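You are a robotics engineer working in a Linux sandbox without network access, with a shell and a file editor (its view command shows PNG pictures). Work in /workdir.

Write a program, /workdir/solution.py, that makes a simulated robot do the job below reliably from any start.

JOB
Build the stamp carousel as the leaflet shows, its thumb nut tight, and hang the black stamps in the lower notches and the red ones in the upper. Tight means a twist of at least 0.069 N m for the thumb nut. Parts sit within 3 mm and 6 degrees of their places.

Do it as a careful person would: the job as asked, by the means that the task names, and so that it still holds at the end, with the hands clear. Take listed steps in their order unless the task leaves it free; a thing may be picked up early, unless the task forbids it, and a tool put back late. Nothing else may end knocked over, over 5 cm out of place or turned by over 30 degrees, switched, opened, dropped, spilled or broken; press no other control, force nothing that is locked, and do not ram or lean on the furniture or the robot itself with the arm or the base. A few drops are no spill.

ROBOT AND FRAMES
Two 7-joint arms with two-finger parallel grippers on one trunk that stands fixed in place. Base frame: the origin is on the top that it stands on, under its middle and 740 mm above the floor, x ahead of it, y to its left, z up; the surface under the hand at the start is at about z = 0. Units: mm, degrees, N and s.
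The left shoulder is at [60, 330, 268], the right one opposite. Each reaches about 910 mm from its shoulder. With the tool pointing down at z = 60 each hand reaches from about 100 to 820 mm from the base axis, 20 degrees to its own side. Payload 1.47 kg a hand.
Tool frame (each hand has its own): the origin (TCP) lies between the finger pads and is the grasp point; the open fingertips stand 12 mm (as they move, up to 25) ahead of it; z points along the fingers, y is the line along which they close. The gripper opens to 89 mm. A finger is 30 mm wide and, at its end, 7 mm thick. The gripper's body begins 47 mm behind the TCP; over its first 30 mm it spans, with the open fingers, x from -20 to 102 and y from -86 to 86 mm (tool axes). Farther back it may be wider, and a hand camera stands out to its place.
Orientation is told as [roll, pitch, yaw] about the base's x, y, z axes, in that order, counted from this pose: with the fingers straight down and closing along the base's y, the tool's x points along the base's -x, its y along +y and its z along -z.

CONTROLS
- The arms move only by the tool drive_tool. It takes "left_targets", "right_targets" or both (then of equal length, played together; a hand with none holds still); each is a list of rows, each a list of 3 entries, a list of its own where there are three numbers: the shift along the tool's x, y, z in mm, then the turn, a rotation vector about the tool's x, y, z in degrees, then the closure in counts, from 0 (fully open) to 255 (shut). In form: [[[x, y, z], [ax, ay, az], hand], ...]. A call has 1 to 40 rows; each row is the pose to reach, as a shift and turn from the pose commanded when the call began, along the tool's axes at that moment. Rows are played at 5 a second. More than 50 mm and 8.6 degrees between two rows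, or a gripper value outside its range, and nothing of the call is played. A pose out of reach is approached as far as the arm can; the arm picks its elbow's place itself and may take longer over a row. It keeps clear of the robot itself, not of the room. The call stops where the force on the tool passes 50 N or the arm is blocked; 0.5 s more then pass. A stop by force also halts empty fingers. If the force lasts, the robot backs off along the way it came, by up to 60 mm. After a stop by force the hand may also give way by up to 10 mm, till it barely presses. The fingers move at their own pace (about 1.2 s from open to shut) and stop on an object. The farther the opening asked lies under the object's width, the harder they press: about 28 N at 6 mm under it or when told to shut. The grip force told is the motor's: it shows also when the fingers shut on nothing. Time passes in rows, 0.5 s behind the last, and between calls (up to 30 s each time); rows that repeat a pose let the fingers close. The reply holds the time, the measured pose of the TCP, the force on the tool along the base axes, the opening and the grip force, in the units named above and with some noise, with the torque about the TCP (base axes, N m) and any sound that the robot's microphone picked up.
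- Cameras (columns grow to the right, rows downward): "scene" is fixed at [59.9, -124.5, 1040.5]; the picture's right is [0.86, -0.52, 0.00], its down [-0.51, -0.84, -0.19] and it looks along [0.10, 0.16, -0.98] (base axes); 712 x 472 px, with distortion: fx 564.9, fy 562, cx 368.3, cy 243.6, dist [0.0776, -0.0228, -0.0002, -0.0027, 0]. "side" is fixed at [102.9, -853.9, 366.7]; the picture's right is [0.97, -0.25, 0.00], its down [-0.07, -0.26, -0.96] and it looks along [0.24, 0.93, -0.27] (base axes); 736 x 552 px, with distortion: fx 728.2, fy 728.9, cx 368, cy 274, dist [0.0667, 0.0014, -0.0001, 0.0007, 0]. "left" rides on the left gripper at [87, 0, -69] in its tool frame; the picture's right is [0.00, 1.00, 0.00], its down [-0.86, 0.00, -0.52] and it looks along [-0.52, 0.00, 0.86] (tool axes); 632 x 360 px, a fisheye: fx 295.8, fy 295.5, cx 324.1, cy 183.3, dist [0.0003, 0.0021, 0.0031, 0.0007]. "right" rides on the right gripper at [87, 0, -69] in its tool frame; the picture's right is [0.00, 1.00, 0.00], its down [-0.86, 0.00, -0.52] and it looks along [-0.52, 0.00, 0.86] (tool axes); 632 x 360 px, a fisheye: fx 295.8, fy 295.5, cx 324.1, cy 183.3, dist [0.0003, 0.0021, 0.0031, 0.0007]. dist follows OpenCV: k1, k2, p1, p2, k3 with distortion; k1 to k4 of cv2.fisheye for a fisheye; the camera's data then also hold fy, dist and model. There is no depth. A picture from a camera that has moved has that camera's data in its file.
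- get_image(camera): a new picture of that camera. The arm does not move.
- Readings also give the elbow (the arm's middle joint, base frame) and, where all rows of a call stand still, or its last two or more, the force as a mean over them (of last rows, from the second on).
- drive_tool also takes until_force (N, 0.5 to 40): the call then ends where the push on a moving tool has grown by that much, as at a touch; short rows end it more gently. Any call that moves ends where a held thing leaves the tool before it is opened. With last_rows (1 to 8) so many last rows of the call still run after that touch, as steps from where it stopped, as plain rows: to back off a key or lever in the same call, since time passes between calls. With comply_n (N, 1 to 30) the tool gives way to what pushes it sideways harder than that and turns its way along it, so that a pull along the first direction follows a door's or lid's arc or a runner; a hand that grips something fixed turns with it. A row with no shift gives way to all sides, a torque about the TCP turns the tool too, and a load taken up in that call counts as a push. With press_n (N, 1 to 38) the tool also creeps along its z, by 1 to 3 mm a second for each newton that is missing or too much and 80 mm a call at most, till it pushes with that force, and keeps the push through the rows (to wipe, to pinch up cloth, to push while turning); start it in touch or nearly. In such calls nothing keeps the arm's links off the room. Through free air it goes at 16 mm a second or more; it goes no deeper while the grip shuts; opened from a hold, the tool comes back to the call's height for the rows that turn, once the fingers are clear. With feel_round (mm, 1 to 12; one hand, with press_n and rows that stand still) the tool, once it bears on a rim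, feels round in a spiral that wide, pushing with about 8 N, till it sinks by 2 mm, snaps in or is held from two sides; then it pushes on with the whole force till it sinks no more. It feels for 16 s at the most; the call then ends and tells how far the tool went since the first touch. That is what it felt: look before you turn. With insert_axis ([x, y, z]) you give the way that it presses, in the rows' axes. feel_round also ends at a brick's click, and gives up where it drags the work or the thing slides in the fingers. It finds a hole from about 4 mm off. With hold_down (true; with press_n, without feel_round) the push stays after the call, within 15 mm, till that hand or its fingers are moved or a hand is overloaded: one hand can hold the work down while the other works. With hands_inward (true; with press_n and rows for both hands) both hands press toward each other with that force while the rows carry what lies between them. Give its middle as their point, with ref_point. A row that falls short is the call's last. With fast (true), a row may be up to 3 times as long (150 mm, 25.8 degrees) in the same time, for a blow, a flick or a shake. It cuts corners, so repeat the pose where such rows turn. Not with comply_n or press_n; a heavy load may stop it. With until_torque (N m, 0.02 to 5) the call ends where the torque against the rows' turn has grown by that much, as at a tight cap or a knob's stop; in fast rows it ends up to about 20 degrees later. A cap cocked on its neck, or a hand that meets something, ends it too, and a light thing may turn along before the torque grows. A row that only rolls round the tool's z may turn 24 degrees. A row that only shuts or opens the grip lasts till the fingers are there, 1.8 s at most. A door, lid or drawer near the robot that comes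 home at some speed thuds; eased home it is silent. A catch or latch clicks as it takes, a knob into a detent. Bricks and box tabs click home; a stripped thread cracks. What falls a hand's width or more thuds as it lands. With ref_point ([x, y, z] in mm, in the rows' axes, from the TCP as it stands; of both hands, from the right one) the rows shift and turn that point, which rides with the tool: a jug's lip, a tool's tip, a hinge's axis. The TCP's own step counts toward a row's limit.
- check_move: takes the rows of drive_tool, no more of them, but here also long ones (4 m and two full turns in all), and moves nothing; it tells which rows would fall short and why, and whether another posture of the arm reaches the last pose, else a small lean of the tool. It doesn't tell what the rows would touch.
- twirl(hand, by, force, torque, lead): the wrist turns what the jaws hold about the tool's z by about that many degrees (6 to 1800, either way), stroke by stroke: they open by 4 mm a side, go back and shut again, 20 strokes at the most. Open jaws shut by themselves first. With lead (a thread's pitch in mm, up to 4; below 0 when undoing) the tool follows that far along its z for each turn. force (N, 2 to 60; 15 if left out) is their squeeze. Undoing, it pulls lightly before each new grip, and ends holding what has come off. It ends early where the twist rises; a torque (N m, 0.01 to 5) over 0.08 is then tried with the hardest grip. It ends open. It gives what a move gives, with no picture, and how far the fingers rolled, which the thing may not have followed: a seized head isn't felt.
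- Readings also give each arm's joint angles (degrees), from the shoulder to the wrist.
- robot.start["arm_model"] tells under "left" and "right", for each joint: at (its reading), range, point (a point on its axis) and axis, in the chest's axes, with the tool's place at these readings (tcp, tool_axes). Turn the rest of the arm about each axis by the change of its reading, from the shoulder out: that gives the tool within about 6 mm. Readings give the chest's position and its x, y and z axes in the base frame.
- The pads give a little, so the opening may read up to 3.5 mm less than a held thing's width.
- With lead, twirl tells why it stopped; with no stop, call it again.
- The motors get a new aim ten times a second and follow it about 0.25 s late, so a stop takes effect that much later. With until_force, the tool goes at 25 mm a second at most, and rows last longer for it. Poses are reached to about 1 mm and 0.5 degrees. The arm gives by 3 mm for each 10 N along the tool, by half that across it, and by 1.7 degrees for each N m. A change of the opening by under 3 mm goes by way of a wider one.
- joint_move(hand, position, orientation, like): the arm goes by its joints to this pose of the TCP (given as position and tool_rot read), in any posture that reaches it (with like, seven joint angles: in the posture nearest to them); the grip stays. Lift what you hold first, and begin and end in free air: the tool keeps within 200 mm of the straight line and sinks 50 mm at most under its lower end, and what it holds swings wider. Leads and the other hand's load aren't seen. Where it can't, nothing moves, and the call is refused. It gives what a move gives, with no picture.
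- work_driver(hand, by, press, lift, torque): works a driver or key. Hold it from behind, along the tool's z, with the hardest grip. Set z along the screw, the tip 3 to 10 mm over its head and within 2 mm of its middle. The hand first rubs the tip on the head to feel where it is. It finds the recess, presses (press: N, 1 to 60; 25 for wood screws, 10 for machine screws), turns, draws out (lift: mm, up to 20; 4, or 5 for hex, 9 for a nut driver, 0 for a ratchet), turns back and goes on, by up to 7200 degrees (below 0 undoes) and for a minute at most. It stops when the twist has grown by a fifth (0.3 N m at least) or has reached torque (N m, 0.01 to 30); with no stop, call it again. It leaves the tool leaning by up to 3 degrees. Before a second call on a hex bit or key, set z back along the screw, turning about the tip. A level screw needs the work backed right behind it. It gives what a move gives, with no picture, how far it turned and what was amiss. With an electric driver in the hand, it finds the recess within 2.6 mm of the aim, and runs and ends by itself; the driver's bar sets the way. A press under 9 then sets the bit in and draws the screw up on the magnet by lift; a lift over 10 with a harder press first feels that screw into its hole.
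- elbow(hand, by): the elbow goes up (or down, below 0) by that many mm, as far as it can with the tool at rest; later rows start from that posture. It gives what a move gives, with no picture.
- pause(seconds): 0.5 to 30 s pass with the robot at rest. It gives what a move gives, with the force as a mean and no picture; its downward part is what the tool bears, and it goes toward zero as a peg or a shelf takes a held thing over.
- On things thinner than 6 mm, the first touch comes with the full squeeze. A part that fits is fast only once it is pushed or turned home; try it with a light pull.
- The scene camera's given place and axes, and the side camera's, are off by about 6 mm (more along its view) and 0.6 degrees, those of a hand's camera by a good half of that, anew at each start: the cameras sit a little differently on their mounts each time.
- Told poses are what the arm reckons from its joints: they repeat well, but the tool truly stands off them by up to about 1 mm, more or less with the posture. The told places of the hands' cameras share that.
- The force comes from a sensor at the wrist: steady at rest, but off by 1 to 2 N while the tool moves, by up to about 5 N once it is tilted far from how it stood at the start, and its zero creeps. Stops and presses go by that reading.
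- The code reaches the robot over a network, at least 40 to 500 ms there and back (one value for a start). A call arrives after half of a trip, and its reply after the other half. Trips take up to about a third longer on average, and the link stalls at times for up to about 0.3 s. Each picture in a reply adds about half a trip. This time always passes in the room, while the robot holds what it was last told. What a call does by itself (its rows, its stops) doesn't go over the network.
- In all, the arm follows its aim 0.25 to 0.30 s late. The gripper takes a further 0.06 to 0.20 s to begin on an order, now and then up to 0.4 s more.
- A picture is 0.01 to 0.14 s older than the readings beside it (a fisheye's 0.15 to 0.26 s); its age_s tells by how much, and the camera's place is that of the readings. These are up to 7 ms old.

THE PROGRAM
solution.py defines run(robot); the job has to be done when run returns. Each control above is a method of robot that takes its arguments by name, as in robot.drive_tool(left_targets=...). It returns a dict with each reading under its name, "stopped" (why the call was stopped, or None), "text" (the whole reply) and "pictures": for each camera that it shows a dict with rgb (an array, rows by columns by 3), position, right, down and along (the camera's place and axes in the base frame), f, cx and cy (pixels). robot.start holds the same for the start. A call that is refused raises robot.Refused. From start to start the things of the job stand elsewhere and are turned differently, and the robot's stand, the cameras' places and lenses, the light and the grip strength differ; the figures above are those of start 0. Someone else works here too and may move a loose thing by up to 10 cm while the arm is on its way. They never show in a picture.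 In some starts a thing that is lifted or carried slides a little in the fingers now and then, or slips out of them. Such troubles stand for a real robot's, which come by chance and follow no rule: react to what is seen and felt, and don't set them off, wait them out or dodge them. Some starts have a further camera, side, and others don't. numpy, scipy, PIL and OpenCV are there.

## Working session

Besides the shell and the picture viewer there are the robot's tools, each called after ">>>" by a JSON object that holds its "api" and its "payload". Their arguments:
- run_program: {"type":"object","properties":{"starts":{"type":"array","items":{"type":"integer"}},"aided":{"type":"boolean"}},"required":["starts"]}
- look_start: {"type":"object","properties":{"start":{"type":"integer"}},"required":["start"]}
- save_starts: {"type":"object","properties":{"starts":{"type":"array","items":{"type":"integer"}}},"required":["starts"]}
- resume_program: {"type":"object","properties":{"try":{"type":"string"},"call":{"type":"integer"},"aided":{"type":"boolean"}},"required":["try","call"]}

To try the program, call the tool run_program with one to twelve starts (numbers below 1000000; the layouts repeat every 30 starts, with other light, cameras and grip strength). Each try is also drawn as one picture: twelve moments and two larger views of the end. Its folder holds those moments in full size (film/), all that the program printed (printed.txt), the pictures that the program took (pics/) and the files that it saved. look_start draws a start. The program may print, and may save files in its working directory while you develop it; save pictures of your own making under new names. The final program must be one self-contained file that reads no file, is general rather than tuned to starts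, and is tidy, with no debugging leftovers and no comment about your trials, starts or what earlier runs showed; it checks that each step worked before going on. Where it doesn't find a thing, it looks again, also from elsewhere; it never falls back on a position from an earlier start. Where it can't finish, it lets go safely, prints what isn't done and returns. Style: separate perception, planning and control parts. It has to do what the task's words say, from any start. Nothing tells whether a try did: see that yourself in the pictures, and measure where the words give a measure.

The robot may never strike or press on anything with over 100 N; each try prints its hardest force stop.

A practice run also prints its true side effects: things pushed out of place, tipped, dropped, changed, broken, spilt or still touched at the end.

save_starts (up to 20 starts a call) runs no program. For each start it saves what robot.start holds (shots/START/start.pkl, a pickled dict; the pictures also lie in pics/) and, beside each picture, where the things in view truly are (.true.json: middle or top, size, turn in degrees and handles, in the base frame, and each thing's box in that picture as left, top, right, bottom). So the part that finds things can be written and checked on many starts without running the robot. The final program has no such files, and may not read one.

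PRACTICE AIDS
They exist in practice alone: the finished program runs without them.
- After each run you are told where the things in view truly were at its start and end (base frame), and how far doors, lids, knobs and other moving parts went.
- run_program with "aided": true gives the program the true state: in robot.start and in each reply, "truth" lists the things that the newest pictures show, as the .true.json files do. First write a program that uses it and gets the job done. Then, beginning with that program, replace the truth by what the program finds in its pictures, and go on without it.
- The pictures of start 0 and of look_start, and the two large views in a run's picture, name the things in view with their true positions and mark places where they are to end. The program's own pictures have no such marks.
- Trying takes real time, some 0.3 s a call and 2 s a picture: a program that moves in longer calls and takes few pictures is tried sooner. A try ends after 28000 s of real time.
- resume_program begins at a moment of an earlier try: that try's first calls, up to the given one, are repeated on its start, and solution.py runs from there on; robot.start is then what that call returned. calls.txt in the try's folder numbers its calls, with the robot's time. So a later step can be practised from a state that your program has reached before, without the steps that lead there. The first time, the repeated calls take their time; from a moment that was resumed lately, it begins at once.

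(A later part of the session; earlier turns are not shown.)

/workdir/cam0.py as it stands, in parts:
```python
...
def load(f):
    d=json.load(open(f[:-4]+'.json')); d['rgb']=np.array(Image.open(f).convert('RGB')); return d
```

```bash
cd /workdir && ls && cat lib0.py && cat cam0.py
```

```text
cam0.py
fit0.py
k1.py
kin0.py
lib0.py
mont.py
pics
runs
shots
solution.py
start0
tmp
import numpy as np, pickle, time
from scipy.spatial.transform import Rotation as Rot
R0=np.diag([-1.,1.,-1.])
def rpy2R(r): return Rot.from_euler('xyz',r,degrees=True).as_matrix()@R0
def tool(az,tilt=0.):
    return Rot.from_euler('z',az,degrees=True).as_matrix()@Rot.from_euler('y',-tilt,degrees=True).as_matrix()@R0
def counts(gap): return int(np.clip(round((88.8-gap)/0.349),0,255))
LOG=[]
class Arm:
    def __init__(s,robot,side,az=0,tilt=0,gap=89):
        s.r=robot; s.side=side; s.grip=counts(gap); s.last=robot.start; s.az=az; s.tilt=tilt; s.sync()
    def meas(s,rep=None):
        rep=rep or s.last
        return np.array(rep[s.side+'_position'],float), rpy2R(rep[s.side+'_tool_rot'])
    def sync(s): s.p,s.R=s.meas()
    def go(s,*ways,gap=None,step=40,astep=8,hold=0,**kw):
        if gap is not None: s.grip=counts(gap)
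        cur=np.r_[s.p,s.az,s.tilt]; pts=[]
        for w in ways or [cur]:
            w=np.r_[w,cur[len(w):]]; d=w-cur
            n=max(1,int(np.ceil(max(np.linalg.norm(d[:3])/step,np.hypot(d[3],d[4])/astep))))
            pts+=[cur+d*k/n for k in range(1,n+1)]; cur=w
        pts+=[cur]*hold
        while pts:
            part,pts=pts[:40],pts[40:]
            rows=[[(s.R.T@(c[:3]-s.p)).tolist(),Rot.from_matrix(s.R.T@tool(c[3],c[4])).as_rotvec(degrees=True).tolist(),s.grip] for c in part]
            rep=s.r.drive_tool(**{s.side+'_targets':rows},**kw); s.last=rep
            c=part[-1]; s.p,s.az,s.tilt=c[:3],c[3],c[4]; s.R=tool(c[3],c[4])
            s.show(rep)
            if rep['stopped'] or 'out of reach' in rep['text']: s.sync(); break
        return rep
    def show(s,rep):
        mp,mR=s.meas(rep); LOG.append({k:v for k,v in rep.items() if k!='pictures'})
        f=lambda v,n=1:','.join(f'{x:.{n}f}' for x in v)
        print(s.side[0],rep['time_s'],f(s.p,0),f([s.az,s.tilt],0),'e',f(mp-s.p),'a',f(Rot.from_matrix(mR@s.R.T).as_rotvec(degrees=True)),'F',f(rep[s.side+'_contact_force']),'T',f(rep[s.side+'_torque'],2),'g',rep[s.side+'_finger_gap'],rep[s.side+'_grip_force'],'q',f(rep[s.side+'_joint angles'],0),'STOP' if rep['stopped'] else '')
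        ex=[l for l in rep['text'].split('\n') if not l.startswith(('time_s','left_','right_','chest','left joints','right joints'))]
        if ex: print('   >>',[e[:260] for e in ex if 'changed by as much' not in e])
def at(G,g,az,tilt):
    return [*(np.array(G,float)-tool(az,tilt)@np.array([g[0],0,g[1]])),az,tilt]
def pic(robot,*cams,show=None):
    for c in cams:
        r=robot.get_image(camera=c)
        if show and 'truth' in r:
            print('   truth',c,[(t['name'][:9],t['centre'],t['yaw'],t['tilt']) for t in r['truth'] if any(k in t['name'] for k in show)])
    return r
def R2rpy(R): return Rot.from_matrix(R@R0).as_euler('xyz',degrees=True).tolist()
def jm(A,w,like):
    R=tool(w[3],w[4]); rep=A.r.joint_move(hand=A.side,position=list(map(float,w[:3])),orientation=R2rpy(R),like=like)
    A.last=rep; A.p=np.array(w[:3],float); A.az,A.tilt=w[3:]; A.R=R; A.show(rep); return rep
def check(A,*ways):
    rows=[[(A.R.T@(np.array(c[:3])-A.p)).tolist(),Rot.from_matrix(A.R.T@tool(c[3],c[4])).as_rotvec(degrees=True).tolist(),A.grip] for c in ways]
    r=A.r.check_move(**{A.side+'_targets':rows}); print('check',np.round(ways[-1]),r['text'][:330]); return r
def check(A,*ways):
    rows=[[(A.R.T@(np.array(c[:3])-A.p)).tolist(),Rot.from_matrix(A.R.T@tool(c[3],c[4])).as_rotvec(degrees=True).tolist(),A.grip] for c in ways]
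    r=A.r.check_move(**{A.side+'_targets':rows}); t=r['text']
    for a,b in (('hand would fall short',''),('the arm would meet',''),('degrees','d'),('no clear posture reaches the last pose from here','NOPOST'),('about the base axes',''),('it does with the tool turned by','ok if')): t=t.replace(a,b)
    print(np.round(ways[-1]).astype(int).tolist(),t[:170]); return r
import numpy as np, cv2, json
from PIL import Image
from scipy.spatial.transform import Rotation as Rot
class Cam:
    def __init__(s,d,corr=None):
        s.d=d; s.rgb=d.get('rgb'); s.p=np.array(d['position'],float)
        A=np.array([d['right'],d['down'],d['along']],float).T
        U,_,V=np.linalg.svd(A); s.A=U@V
        if corr is not None:
            s.p=s.p+s.A@np.array(corr[:3]); s.A=s.A@Rot.from_rotvec(np.radians(corr[3:6])).as_matrix()
        s.f=np.array([d['f'],d.get('fy',d['f'])]); s.c=np.array([d['cx'],d['cy']]); s.k=np.array(d.get('dist',[0]*5),float); s.fish=d.get('model')=='fisheye'
    def proj(s,P):
        q=(np.asarray(P,float)-s.p)@s.A
        if s.fish:
            r=np.hypot(q[...,0],q[...,1])+1e-9; t=np.arctan2(r,q[...,2]); t2=t*t; k=s.k
            td=t*(1+t2*(k[0]+t2*(k[1]+t2*(k[2]+t2*k[3]))))
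            u=q[...,:2]*(td/r)[...,None]
        else:
            x=q[...,0]/q[...,2]; y=q[...,1]/q[...,2]; r2=x*x+y*y; k1,k2,p1,p2,k3=s.k
            g=1+r2*(k1+r2*(k2+r2*k3))
            u=np.stack([x*g+2*p1*x*y+p2*(r2+2*x*x),y*g+p1*(r2+2*y*y)+2*p2*x*y],-1)
        return u*s.f+s.c
    def warp(s,P):
        uv=s.proj(P).astype(np.float32)
        return cv2.remap(s.rgb,uv[...,0],uv[...,1],cv2.INTER_CUBIC)
    def ortho(s,c,half,z,res):
        g=np.arange(-half,half+1e-6,res); Y,X=np.meshgrid(c[1]-g,c[0]-g)
        return s.warp(np.stack([X,Y,np.full_like(X,z)],-1))
    def elev(s,c,half,z0,z1,res):
        d=np.array(c[:2])-s.p[:2]; d/=np.linalg.norm(d); t=np.array([d[1],-d[0],0])
        a=np.arange(-half,half+1e-6,res); z=np.arange(z1,z0-1e-6,-res)
        P=np.array([c[0],c[1],0])+a[None,:,None]*t+z[:,None,None]*np.array([0,0,1.])
        return s.warp(P)
def load(f):
    d=json.load(open(f[:-4]+'.json')); d['rgb']=np.array(Image.open(f).convert('RGB')); return d
```

```bash
cd /workdir && cat fit0.py && cat kin0.py && cat mont.py && cat solution.py | tail -40 && ls runs shots | head -80
```

```text
from cam0 import *
from scipy.ndimage import map_coordinates
from scipy.optimize import least_squares
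import glob
def disc_outline(R,n,rin,hw=5.5,mw=8.5,ch=5.0):
    "points & outward normals; notch 0 along +x"
    P=[];N=[]
    def seg(a,b,k):
        a=np.array(a);b=np.array(b);t=(np.arange(k)+1)/(k+1); d=(b-a)/np.linalg.norm(b-a)
        for s in t: P.append(a+s*(b-a)); N.append([d[1],-d[0]])
    rm=np.sqrt(R*R-mw*mw)
    seg((rm-ch,-hw),(rin,-hw),4); seg((rin,-hw),(rin,hw),3); seg((rin,hw),(rm-ch,hw),4)
    a0=np.arcsin(mw/R)+0.03
    for a in np.linspace(a0,2*np.pi/n-a0,16): P.append([R*np.cos(a),R*np.sin(a)]); N.append([np.cos(a),np.sin(a)])
    P=np.array(P)@[1,1j];N=np.array(N)@[1,1j]
    e=np.exp(2j*np.pi*np.arange(n)/n)[:,None]
    return (e*P).ravel(),(e*N).ravel()
def ring(R,k=60):
    e=np.exp(2j*np.pi*np.arange(k)/k); return R*e,e
def place(PN,x,y,z,yaw):
    e=np.exp(1j*np.radians(yaw)); P=PN[0]*e+x+1j*y; N=PN[1]*e
    return np.stack([P.real,P.imag,np.full(len(P),z)],-1),np.stack([N.real,N.imag,0*N.real],-1)
def imnorm(c,P,N):
    T=np.stack([-N[:,1],N[:,0],0*N[:,0]],-1); u=c.proj(P); t=c.proj(P+T*.1)-u; o=c.proj(P+N*.1)-u
    n=np.stack([t[:,1],-t[:,0]],-1); n/=np.linalg.norm(n,axis=1)[:,None]
    return u,n*np.sign((n*o).sum(1))[:,None]
def search(img,u,n,w,sign):
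    t=np.arange(-w-1,w+1.01,.5); q=u[:,None]+t[None,:,None]*n[:,None]
    v=map_coordinates(img,[q[...,1],q[...,0]],order=1,cval=np.nan)
    g=sign*(v[:,4:]-v[:,:-4]); t=t[2:-2]; ok=~np.isnan(g).any(1); g=np.nan_to_num(g)
    k=np.clip(g.argmax(1),1,len(t)-2); i=np.arange(len(u))
    a,b,c=g[i,k-1],g[i,k],g[i,k+1]
    off=t[k]+.5*np.clip(.5*(a-c)/np.minimum(a-2*b+c,-1e-6),-1,1)
    return u+off[:,None]*n,b*ok
if __name__=='__main__':
    Pd='runs/004_start0/pics/'
    D=[load(Pd+f'{k:03d}_left.png') for k in (6,9,11,16,18,23,30,33)]
    def model(x):
        L=disc_outline(x[12],6,x[13],x[14]); S=disc_outline(x[15],4,x[16],x[14])
        return [(*place(L,x[6],x[7],x[17],x[8]),-1),(*place(S,x[9],x[10],x[17],x[11]),-1),
          (*place(ring(x[18],16),x[6],x[7],x[19],0),1),(*place(ring(x[18],16),x[9],x[10],x[19],0),1)]
    x=np.array([0,0,0,0,0,0,294,230,93,195,110,93,83,63,5.5,51.5,32,11,5.5,26,0.])
    for w in (8,5,3,2,2):
        obs=[]
        for d in D:
            c=Cam(d,x[:6]); img=cv2.GaussianBlur(d['rgb'][...,2].astype(np.float32),(0,0),.6); o=[]
            for P,N,s in model(x):
                u,n=imnorm(c,P,N); tg,st=search(img,u,n,w,s); o.append((tg,n,st>12))
            obs.append(o)
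        def res(x,split=False):
            r=[]
            M=model(x)
            for d,o in zip(D,obs):
                c=Cam(d,x[:6]); r.append(np.concatenate([(((c.proj(P)-tg)*n).sum(1)-s*x[20])[ok] for (P,N,s),(tg,n,ok) in zip(M,o)]))
            return r if split else np.concatenate(r)
        x=least_squares(res,x,loss='cauchy',f_scale=.4).x
        print(np.round(x,2),[round(float(np.median(abs(r))),2) for r in res(x,True) if len(r)])
    np.save('tmp/corr0.npy',x[:6])
import numpy as np, pickle
from scipy.spatial.transform import Rotation as Rot
from lib0 import tool
class Kin:
    def __init__(s,m,chest=(0,0,268)):
        s.q0=np.array(m['at']); s.pt=np.array(m['point'])+chest; s.ax=np.array(m['axis']); s.ax/=np.linalg.norm(s.ax,axis=1)[:,None]
        s.tcp=np.array(m['tcp'])+chest; s.R=np.array(m['tool_axes']).T; s.rng=np.array(m['range'])
    def fk(s,q):
        R=np.eye(3); t=np.zeros(3); P=[];A=[]
        Rs=Rot.from_rotvec(s.ax*np.radians(q-s.q0)[:,None]).as_matrix()
        for i in range(7):
            P.append(R@s.pt[i]+t); A.append(R@s.ax[i])
            t=t+R@(s.pt[i]-Rs[i]@s.pt[i]); R=R@Rs[i]
        return R@s.tcp+t,R@s.R,np.array(P),np.array(A)
    def ik(s,p,R,q,it=30):
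        q=q.copy()
        for _ in range(it):
            fp,fR,P,A=s.fk(q); e=np.r_[(p-fp)/200,Rot.from_matrix(R@fR.T).as_rotvec()]
            J=np.vstack([np.cross(A,fp-P).T/200,A.T])
            dq=J.T@np.linalg.solve(J@J.T+1e-4*np.eye(6),e)
            q=np.clip(q+np.degrees(dq).clip(-10,10),s.rng[:,0],s.rng[:,1])
            if np.linalg.norm(e)<1e-3: break
        return q,np.linalg.norm(e)*200
    def path(s,q,goals):
        for p,az,tl in goals:
            if not hasattr(s,'cur'): s.cur=np.r_[s.fk(q)[0],0,0]
            g=np.r_[p,az,tl]; worst=0
            for f in np.linspace(0,1,25)[1:]:
                c=s.cur+f*(g-s.cur); q,e=s.ik(c[:3],tool(c[3],c[4]),q); worst=max(worst,e)
            s.cur=g; print(g,np.round(q),round(e,1),round(worst,1),'elbow',np.round(s.fk(q)[2][3]),'wrist',np.round(s.fk(q)[2][5]))
        return q
if __name__=='__main__':
    S=pickle.load(open('shots/0/start.pkl','rb'))
    k=Kin(S['arm_model']['left']); print(k.fk(np.array([82.1, -38.0, -26.5, 157.8, -34.1, 24.7, -157.1]))[0])
    print('right'); k=Kin(S['arm_model']['right'])
    k.path(k.q0,[((300,-50,300),60,0),((356,93,250),90,42),((356,93,70),90,42),((356,93,280),90,42),((271,-16,280),135,42),((271,-16,80),135,42),((271,-16,280),135,42),
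     ((294,230,250),90,35),((294,230,40),90,35),((294,230,250),90,35),((271,-16,250),90,35),((271,-16,110),90,35),((271,-16,280),90,0),((161,284,250),90,0),((161,284,80),90,0),((165,214,50),90,0),((195,110,40),90,0),((271,-16,230),90,0)])
    print('left'); k=Kin(S['arm_model']['left'])
    k.path(k.q0,[((300,-50,300),0,0),((210,-324,250),0,15),((210,-324,80),0,15),((210,-324,80),90,15),((210,-324,80),180,15),((210,-324,80),270,15),((202,-145,80),270,15),((202,-145,80),0,15)]+[((271-70*np.cos(np.radians(a)),-16-70*np.sin(np.radians(a)),110),a,15) for a in (-30,30,90,150,210,270,330)])
import sys, numpy as np, cv2
from PIL import Image
def mont(files,out,cols=2,scale=1.0,gain=1.4,crop=None,flip=False):
    ims=[]
    for f in files:
        im=np.array(Image.open(f).convert('RGB')) if isinstance(f,str) else f
        if crop: im=im[crop[1]:crop[3],crop[0]:crop[2]]
        if flip: im=im[::-1,::-1]
        im=cv2.resize(im,None,fx=scale,fy=scale,interpolation=cv2.INTER_CUBIC if scale>1 else cv2.INTER_AREA)
        im=np.clip(im*float(gain),0,255).astype(np.uint8)
        if isinstance(f,str): cv2.putText(im,f.split('/')[-1][:-4],(3,14),0,0.5,(255,255,0),1)
        ims.append(im)
    h=max(i.shape[0] for i in ims); w=max(i.shape[1] for i in ims)
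    rows=(len(ims)+cols-1)//cols
    M=np.zeros((rows*h,cols*w,3),np.uint8)
    for k,im in enumerate(ims): M[k//cols*h:k//cols*h+im.shape[0],k%cols*w:k%cols*w+im.shape[1]]=im
    Image.fromarray(M).save(out)
            rep=s.r.drive_tool(**{s.side+'_targets':rows},**kw); s.last=rep
            c=part[-1]; s.p,s.az,s.tilt=c[:3],c[3],c[4]; s.R=tool(c[3],c[4])
            s.show(rep)
            if rep['stopped'] or 'out of reach' in rep['text']: s.sync(); break
        return rep
    def show(s,rep):
        mp,mR=s.meas(rep); LOG.append({k:v for k,v in rep.items() if k!='pictures'})
        f=lambda v,n=1:','.join(f'{x:.{n}f}' for x in v)
        print(s.side[0],rep['time_s'],f(s.p,0),f([s.az,s.tilt],0),'e',f(mp-s.p),'a',f(Rot.from_matrix(mR@s.R.T).as_rotvec(degrees=True)),'F',f(rep[s.side+'_contact_force']),'T',f(rep[s.side+'_torque'],2),'g',rep[s.side+'_finger_gap'],rep[s.side+'_grip_force'],'q',f(rep[s.side+'_joint angles'],0),'STOP' if rep['stopped'] else '')
        ex=[l for l in rep['text'].split('\n') if not l.startswith(('time_s','left_','right_','chest','left joints','right joints'))]
        if ex: print('   >>',[e[:260] for e in ex if 'changed by as much' not in e])
def at(G,g,az,tilt):
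    return [*(np.array(G,float)-tool(az,tilt)@np.array([g[0],0,g[1]])),az,tilt]
def pic(robot,*cams,show=None):
    for c in cams:
        r=robot.get_image(camera=c)
        if show and 'truth' in r:
            print('   truth',c,[(t['name'][:9],t['centre'],t['yaw'],t['tilt']) for t in r['truth'] if any(k in t['name'] for k in show)])
    return r
def R2rpy(R): return Rot.from_matrix(R@R0).as_euler('xyz',degrees=True).tolist()
def jm(A,w,like):
    R=tool(w[3],w[4]); rep=A.r.joint_move(hand=A.side,position=list(map(float,w[:3])),orientation=R2rpy(R),like=like)
    A.last=rep; A.p=np.array(w[:3],float); A.az,A.tilt=w[3:]; A.R=R; A.show(rep); return rep
def check(A,*ways):
    rows=[[(A.R.T@(np.array(c[:3])-A.p)).tolist(),Rot.from_matrix(A.R.T@tool(c[3],c[4])).as_rotvec(degrees=True).tolist(),A.grip] for c in ways]
    r=A.r.check_move(**{A.side+'_targets':rows}); print('check',np.round(ways[-1]),r['text'][:330]); return r
def check(A,*ways):
    rows=[[(A.R.T@(np.array(c[:3])-A.p)).tolist(),Rot.from_matrix(A.R.T@tool(c[3],c[4])).as_rotvec(degrees=True).tolist(),A.grip] for c in ways]
    r=A.r.check_move(**{A.side+'_targets':rows}); t=r['text']
    for a,b in (('hand would fall short',''),('the arm would meet',''),('degrees','d'),('no clear posture reaches the last pose from here','NOPOST'),('about the base axes',''),('it does with the tool turned by','ok if')): t=t.replace(a,b)
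    print(np.round(ways[-1]).astype(int).tolist(),t[:170]); return r
def run(robot):
    s=robot.start
    az=s['right_tool_rot'][2]; print(s['text'])
    R=Arm(robot,'right',az,0,47)
    R.go(gap=24,hold=3)
    for k in range(16):
        R.go([*R.p,R.az-4],hold=4)
        if k%4==3: pic(robot,'side',show=['nut','foot','large'])
    R.go(gap=47,hold=2); pic(robot,'side',show=['nut','foot','large'])
runs:
003_start0
004_start0
005_start0
006_start0
007_start0
008_start0
009_start0
010_start0
011_start0
012_start0
013_start0
014_start0

shots:
0
1
10
11
12
13
14
15
16
17
18
19
2
20
21
22
23
24
25
26
27
28
29
3
4
5
6
7
8
9
```

View /workdir/start0/pics/000_scene.png

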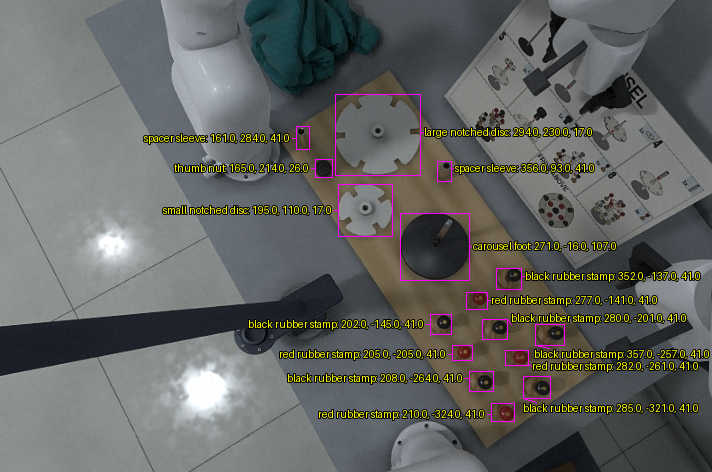

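View /workdir/start0/pics/000_side.png

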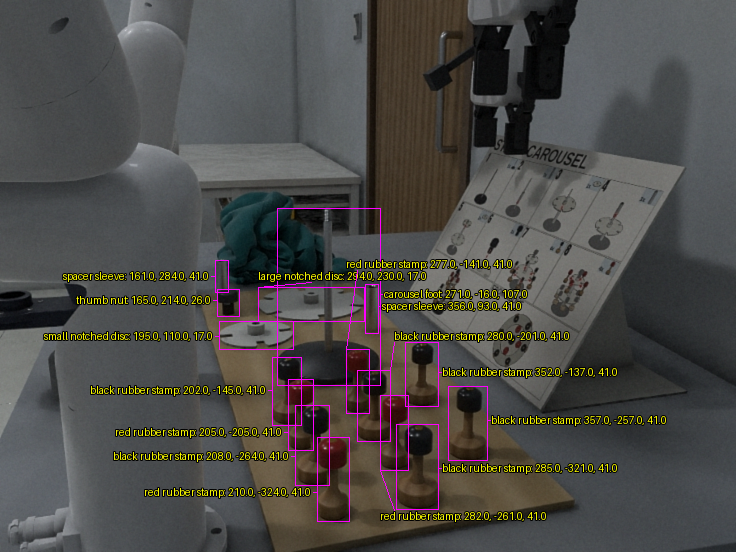

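```bash
cd /workdir && ls shots/0 shots/0/pics runs/013_start0 runs/013_start0/pics runs/005_start0/pics runs/004_start0/pics; cat shots/0/pics/*scene.true.json | head -c 2500; tail -15 runs/013_start0/calls.txt | cut -c1-250
```

```text
runs/004_start0/pics:
000_left.json
000_left.png
000_right.json
000_right.png
000_scene.json
000_scene.png
000_side.json
000_side.png
002_left.json
002_left.png
004_left.json
004_left.png
006_left.json
006_left.png
009_left.json
009_left.png
011_left.json
011_left.png
012_side.json
012_side.png
016_left.json
016_left.png
018_left.json
018_left.png
019_side.json
019_side.png
023_left.json
023_left.png
024_side.json
024_side.png
026_left.json
026_left.png
027_side.json
027_side.png
030_left.json
030_left.png
031_side.json
031_side.png
033_left.json
033_left.png
034_side.json
034_side.png
036_left.json
036_left.png
039_left.json
039_left.png
041_left.json
041_left.png
044_left.json
044_left.png
046_left.json
046_left.png
048_left.json
048_left.png
049_side.json
049_side.png

runs/005_start0/pics:
000_left.json
000_left.png
000_right.json
000_right.png
000_scene.json
000_scene.png
000_side.json
000_side.png
002_left.json
002_left.png
005_left.json
005_left.png
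007_left.json
007_left.png
010_left.json
010_left.png
012_left.json
012_left.png
013_side.json
013_side.png
015_left.json
015_left.png
016_side.json
016_side.png
019_left.json
019_left.png
021_left.json
021_left.png
022_side.json
022_side.png
026_right.json
026_right.png
028_side.json
028_side.png
031_side.json
031_side.png
033_side.json
033_side.png
036_left.json
036_left.png
037_side.json
037_side.png

runs/013_start0:
calls.txt
film
film.png
pics
printed.txt
solution.py

runs/013_start0/pics:
134_side.json
134_side.png
137_side.json
137_side.png
140_side.json
140_side.png
143_side.json
143_side.png
144_right.json
144_right.png

shots/0:
pics
start.pkl

shots/0/pics:
000_left.json
000_left.png
000_left.true.json
000_right.json
000_right.png
000_right.true.json
000_scene.json
000_scene.png
000_scene.true.json
000_side.json
000_side.png
000_side.true.json
{"time_s": 0.0, "things": [{"name": "carousel foot", "centre": [271.0, -16.0, 107.0], "size": [128.0, 128.0, 198.0], "yaw": -87.0, "tilt": 0, "foot_top_z": [8.0, 207.0], "box": [400, 213, 469, 280]}, {"name": "spacer sleeve", "centre": [356.0, 93.0, 41.0], "size": [18.0, 18.0, 65.0], "yaw": -87.0, "tilt": 0, "foot_top_z": [8.0, 73.0], "box": [437, 161, 451, 181]}, {"name": "large notched disc", "centre": [294.0, 230.0, 17.0], "size": [165.0, 166.0, 18.0], "yaw": -87.0, "tilt": 0, "foot_top_z": [8.0, 26.0], "box": [335, 94, 420, 175]}, {"name": "black rubber stamp", "centre": [202.0, -145.0, 41.0], "size": [36.0, 36.0, 66.0], "yaw": -87.0, "tilt": 0, "foot_top_z": [8.0, 74.0], "box": [430, 314, 451, 334]}, {"name": "black rubber stamp", "centre": [208.0, -264.0, 41.0], "size": [36.0, 36.0, 66.0], "yaw": -87.0, "tilt": 0, "foot_top_z": [8.0, 74.0], "box": [469, 371, 493, 391]}, {"name": "black rubber stamp", "centre": [280.0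, -201.0, 41.0], "size": [36.0, 36.0, 66.0], "yaw": -87.0, "tilt": 0, "foot_top_z": [8.0, 74.0], "box": [482, 319, 507, 339]}, {"name": "black rubber stamp", "centre": [285.0, -321.0, 41.0], "size": [36.0, 36.0, 66.0], "yaw": -87.0, "tilt": 0, "foot_top_z": [8.0, 74.0], "box": [523, 376, 550, 398]}, {"name": "black rubber stamp", "centre": [352.0, -137.0, 41.0], "size": [36.0, 36.0, 66.0], "yaw": -87.0, "tilt": 0, "foot_top_z": [8.0, 74.0], "box": [496, 268, 521, 289]}, {"name": "black rubber stamp", "centre": [357.0, -257.0, 41.0], "size": [36.0, 36.0, 66.0], "yaw": -87.0, "tilt": 0, "foot_top_z": [8.0, 74.0], "box": [535, 324, 564, 345]}, {"name": "spacer sleeve", "centre": [161.0, 284.0, 41.0], "size": [18.0, 18.0, 65.0], "yaw": -87.0, "tilt": 0, "foot_top_z": [8.0, 73.0], "box": [296, 126, 309, 149]}, {"name": "small notched disc", "centre": [195.0, 110.0, 17.0], "size": [101.0, 101.0, 18.0], "yaw": -87.0, "tilt": 0, "foot_top_z": [8.0, 26.0], "box": [338, 184, 392, 236]}, {"name": "red rubber stamp", "centre": [205.0, -205.0, 41.0], "size": [26.0, 26.0, 66.0], "yaw": -87.0, "tilt": 0, "foot_top_z": [8.0, 74.0], "box": [452, 345, 472, 360]}, {"name": "red rubber stamp", "centre": [210.0, -324.0, 41.0], "size": [26.0, 26.0, 66.0], "yaw": -87.0, "tilt": 0, "foot_top_z": [8.0, 74.0], "box": [491, 403, 514, 421]}, {"name": "red rubber stamp", "centre": [277.0, -141.0, 41.0], "size": [26.0, 26.0, 66.0], "yaw": -87.0, "tilt": 0, "foot_top_z": [8.0, 74.0], "box": [466, 292, 487, 309]}, {"name": "red rubber stamp", "centre": [282.0, -261.0, 497 141.7 s get_image
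98 142.0 s get_image
99 145.3 s drive_tool
100 145.5 s get_image
101 145.7 s get_image
102 148.3 s drive_tool
103 168.6 s twirl
104 168.7 s get_image
105 221.9 s twirl
106 222.0 s get_image
107 291.1 s twirl
108 291.2 s get_image
109 326.7 s twirl
110 326.9 s get_image
111 327.1 s get_image
```

```bash
cd /workdir && python3 -c "
import pickle,numpy as np
S=pickle.load(open('shots/0/start.pkl','rb'))
for s in ('left','right'):
    m=S['arm_model'][s]
    for k,v in m.items(): print(s,k,np.round(np.array(v,float),2).tolist() if not isinstance(v,str) else v)
print([k for k in S])
"; tail -5 runs/013_start0/printed.txt | cut -c1-600; python3 - <<'E'
import json,glob
for n in range(0,30,3):
    t=json.load(open(f'/workdir/shots/{n}/pics/000_scene.true.json'))['things']
    print(n,[(x['name'][:6],x['centre'],x['yaw']) for x in t if 'foot' in x['name']], sorted(set(x['name'] for x in t)) if n==0 else '')
E
```

```text
left at [4.37, 12.39, 28.22, 95.95, -6.08, 73.15, -146.15]
left range [[-175.0, 175.0], [-116.0, 118.0], [-175.0, 175.0], [-3.0, 181.0], [-175.0, 175.0], [-95.0, 178.0], [-175.0, 175.0]]
left point [[60.0, 330.0, 0.0], [60.0, 330.0, 0.0], [122.7, 325.2, 286.2], [165.8, 297.0, 276.3], [461.4, 109.1, 251.0], [461.4, 109.1, 251.0], [524.6, 66.8, 154.0]]
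left axis [[0.0, 0.0, -1.0], [0.08, 1.0, 0.0], [-0.21, 0.02, -0.98], [0.53, 0.84, -0.1], [-0.8, 0.53, 0.29], [0.56, 0.83, 0.0], [-0.0, 0.0, 1.0]]
left slides [0.0, 0.0, 0.0, 0.0, 0.0, 0.0, 0.0]
left tcp [524.7, 66.7, 4.2]
left tool_axes [[-1.0, -0.0, -0.0], [-0.0, 1.0, -0.0], [0.0, -0.0, -1.0]]
right at [74.5, -43.27, -40.4, 121.44, -26.43, 93.73, -139.23]
right range [[-175.0, 175.0], [-116.0, 118.0], [-175.0, 175.0], [-3.0, 181.0], [-175.0, 175.0], [-95.0, 178.0], [-175.0, 175.0]]
right point [[60.0, -330.0, 0.0], [60.0, -330.0, 0.0], [6.3, -523.5, 213.4], [46.9, -504.6, 240.8], [324.5, -310.1, 332.5], [324.5, -310.1, 332.5], [382.1, -260.4, 235.5]]
right axis [[0.0, 0.0, 1.0], [-0.96, 0.27, 0.0], [-0.18, -0.66, 0.73], [-0.61, 0.66, 0.44], [0.75, 0.65, 0.07], [-0.65, 0.76, 0.0], [0.0, 0.0, -1.0]]
right slides [0.0, 0.0, 0.0, 0.0, 0.0, 0.0, 0.0]
right tcp [382.1, -260.3, 85.7]
right tool_axes [[-1.0, -0.0, -0.0], [-0.0, 1.0, 0.0], [0.0, 0.0, -1.0]]
['stopped', 'text', 'time_s', 'left_position', 'left_tool_rot', 'left_contact_force', 'left_torque', 'left_finger_gap', 'left_grip_force', 'left_joint angles', 'left_elbow', 'right_position', 'right_tool_rot', 'right_contact_force', 'right_torque', 'right_finger_gap', 'right_grip_force', 'right_joint angles', 'right_elbow', 'chest position', 'chest axes', 'pictures', 'arm_model']
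   truth side [('carousel ', [271.0, -16.0, 107.0], -88.0, 0), ('large not', [271.0, -15.0, 100.0], -88.0, 0), ('small not', [271.0, -16.0, 183.0], -90.0, 0), ('thumb nut', [271.0, -16.0, 210.0], -47.0, 0)]
r 326.7 270,-16,239 0,0 e 0.0,0.0,0.0 a 0.0,0.0,0.0 F 0.4,-0.4,-0.2 T 0.07,0.05,0.01 g 46.8 0.0 q 23,-22,30,134,12,65,48 STOP
   >> ['fingers rolled: 205.0', 'strokes: 4', 'stopped: the twist at the wrist rose to the torque asked for']
{'stopped': 'the twist at the wrist rose to the torque asked for', 'time_s': 326.7, 'fingers rolled': 205.0, 'strokes': 4}
   truth side [('carousel ', [271.0, -16.0, 107.0], -88.0, 0), ('large not', [271.0, -15.0, 100.0], -88.0, 0), ('small not', [271.0, -16.0, 183.0], -90.0, 0), ('thumb nut', [271.0, -16.0, 209.0], 90.0, 0)]
0 [('carous', [271.0, -16.0, 107.0], -87.0)] ['black rubber stamp', 'carousel foot', 'large notched disc', 'red rubber stamp', 'small notched disc', 'spacer sleeve', 'thumb nut']
3 [('carous', [286.0, -15.0, 107.0], -88.0)] 
6 [('carous', [297.0, -15.0, 107.0], -90.0)] 
9 [('carous', [318.0, -11.0, 107.0], -88.0)] 
12 [('carous', [300.0, -15.0, 107.0], -90.0)] 
15 [('carous', [290.0, -13.0, 107.0], -92.0)] 
18 [('carous', [285.0, -19.0, 107.0], -89.0)] 
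21 [('carous', [320.0, -17.0, 107.0], -90.0)] 
24 [('carous', [295.0, -22.0, 107.0], -90.0)] 
27 [('carous', [277.0, -19.0, 107.0], -88.0)] 
```

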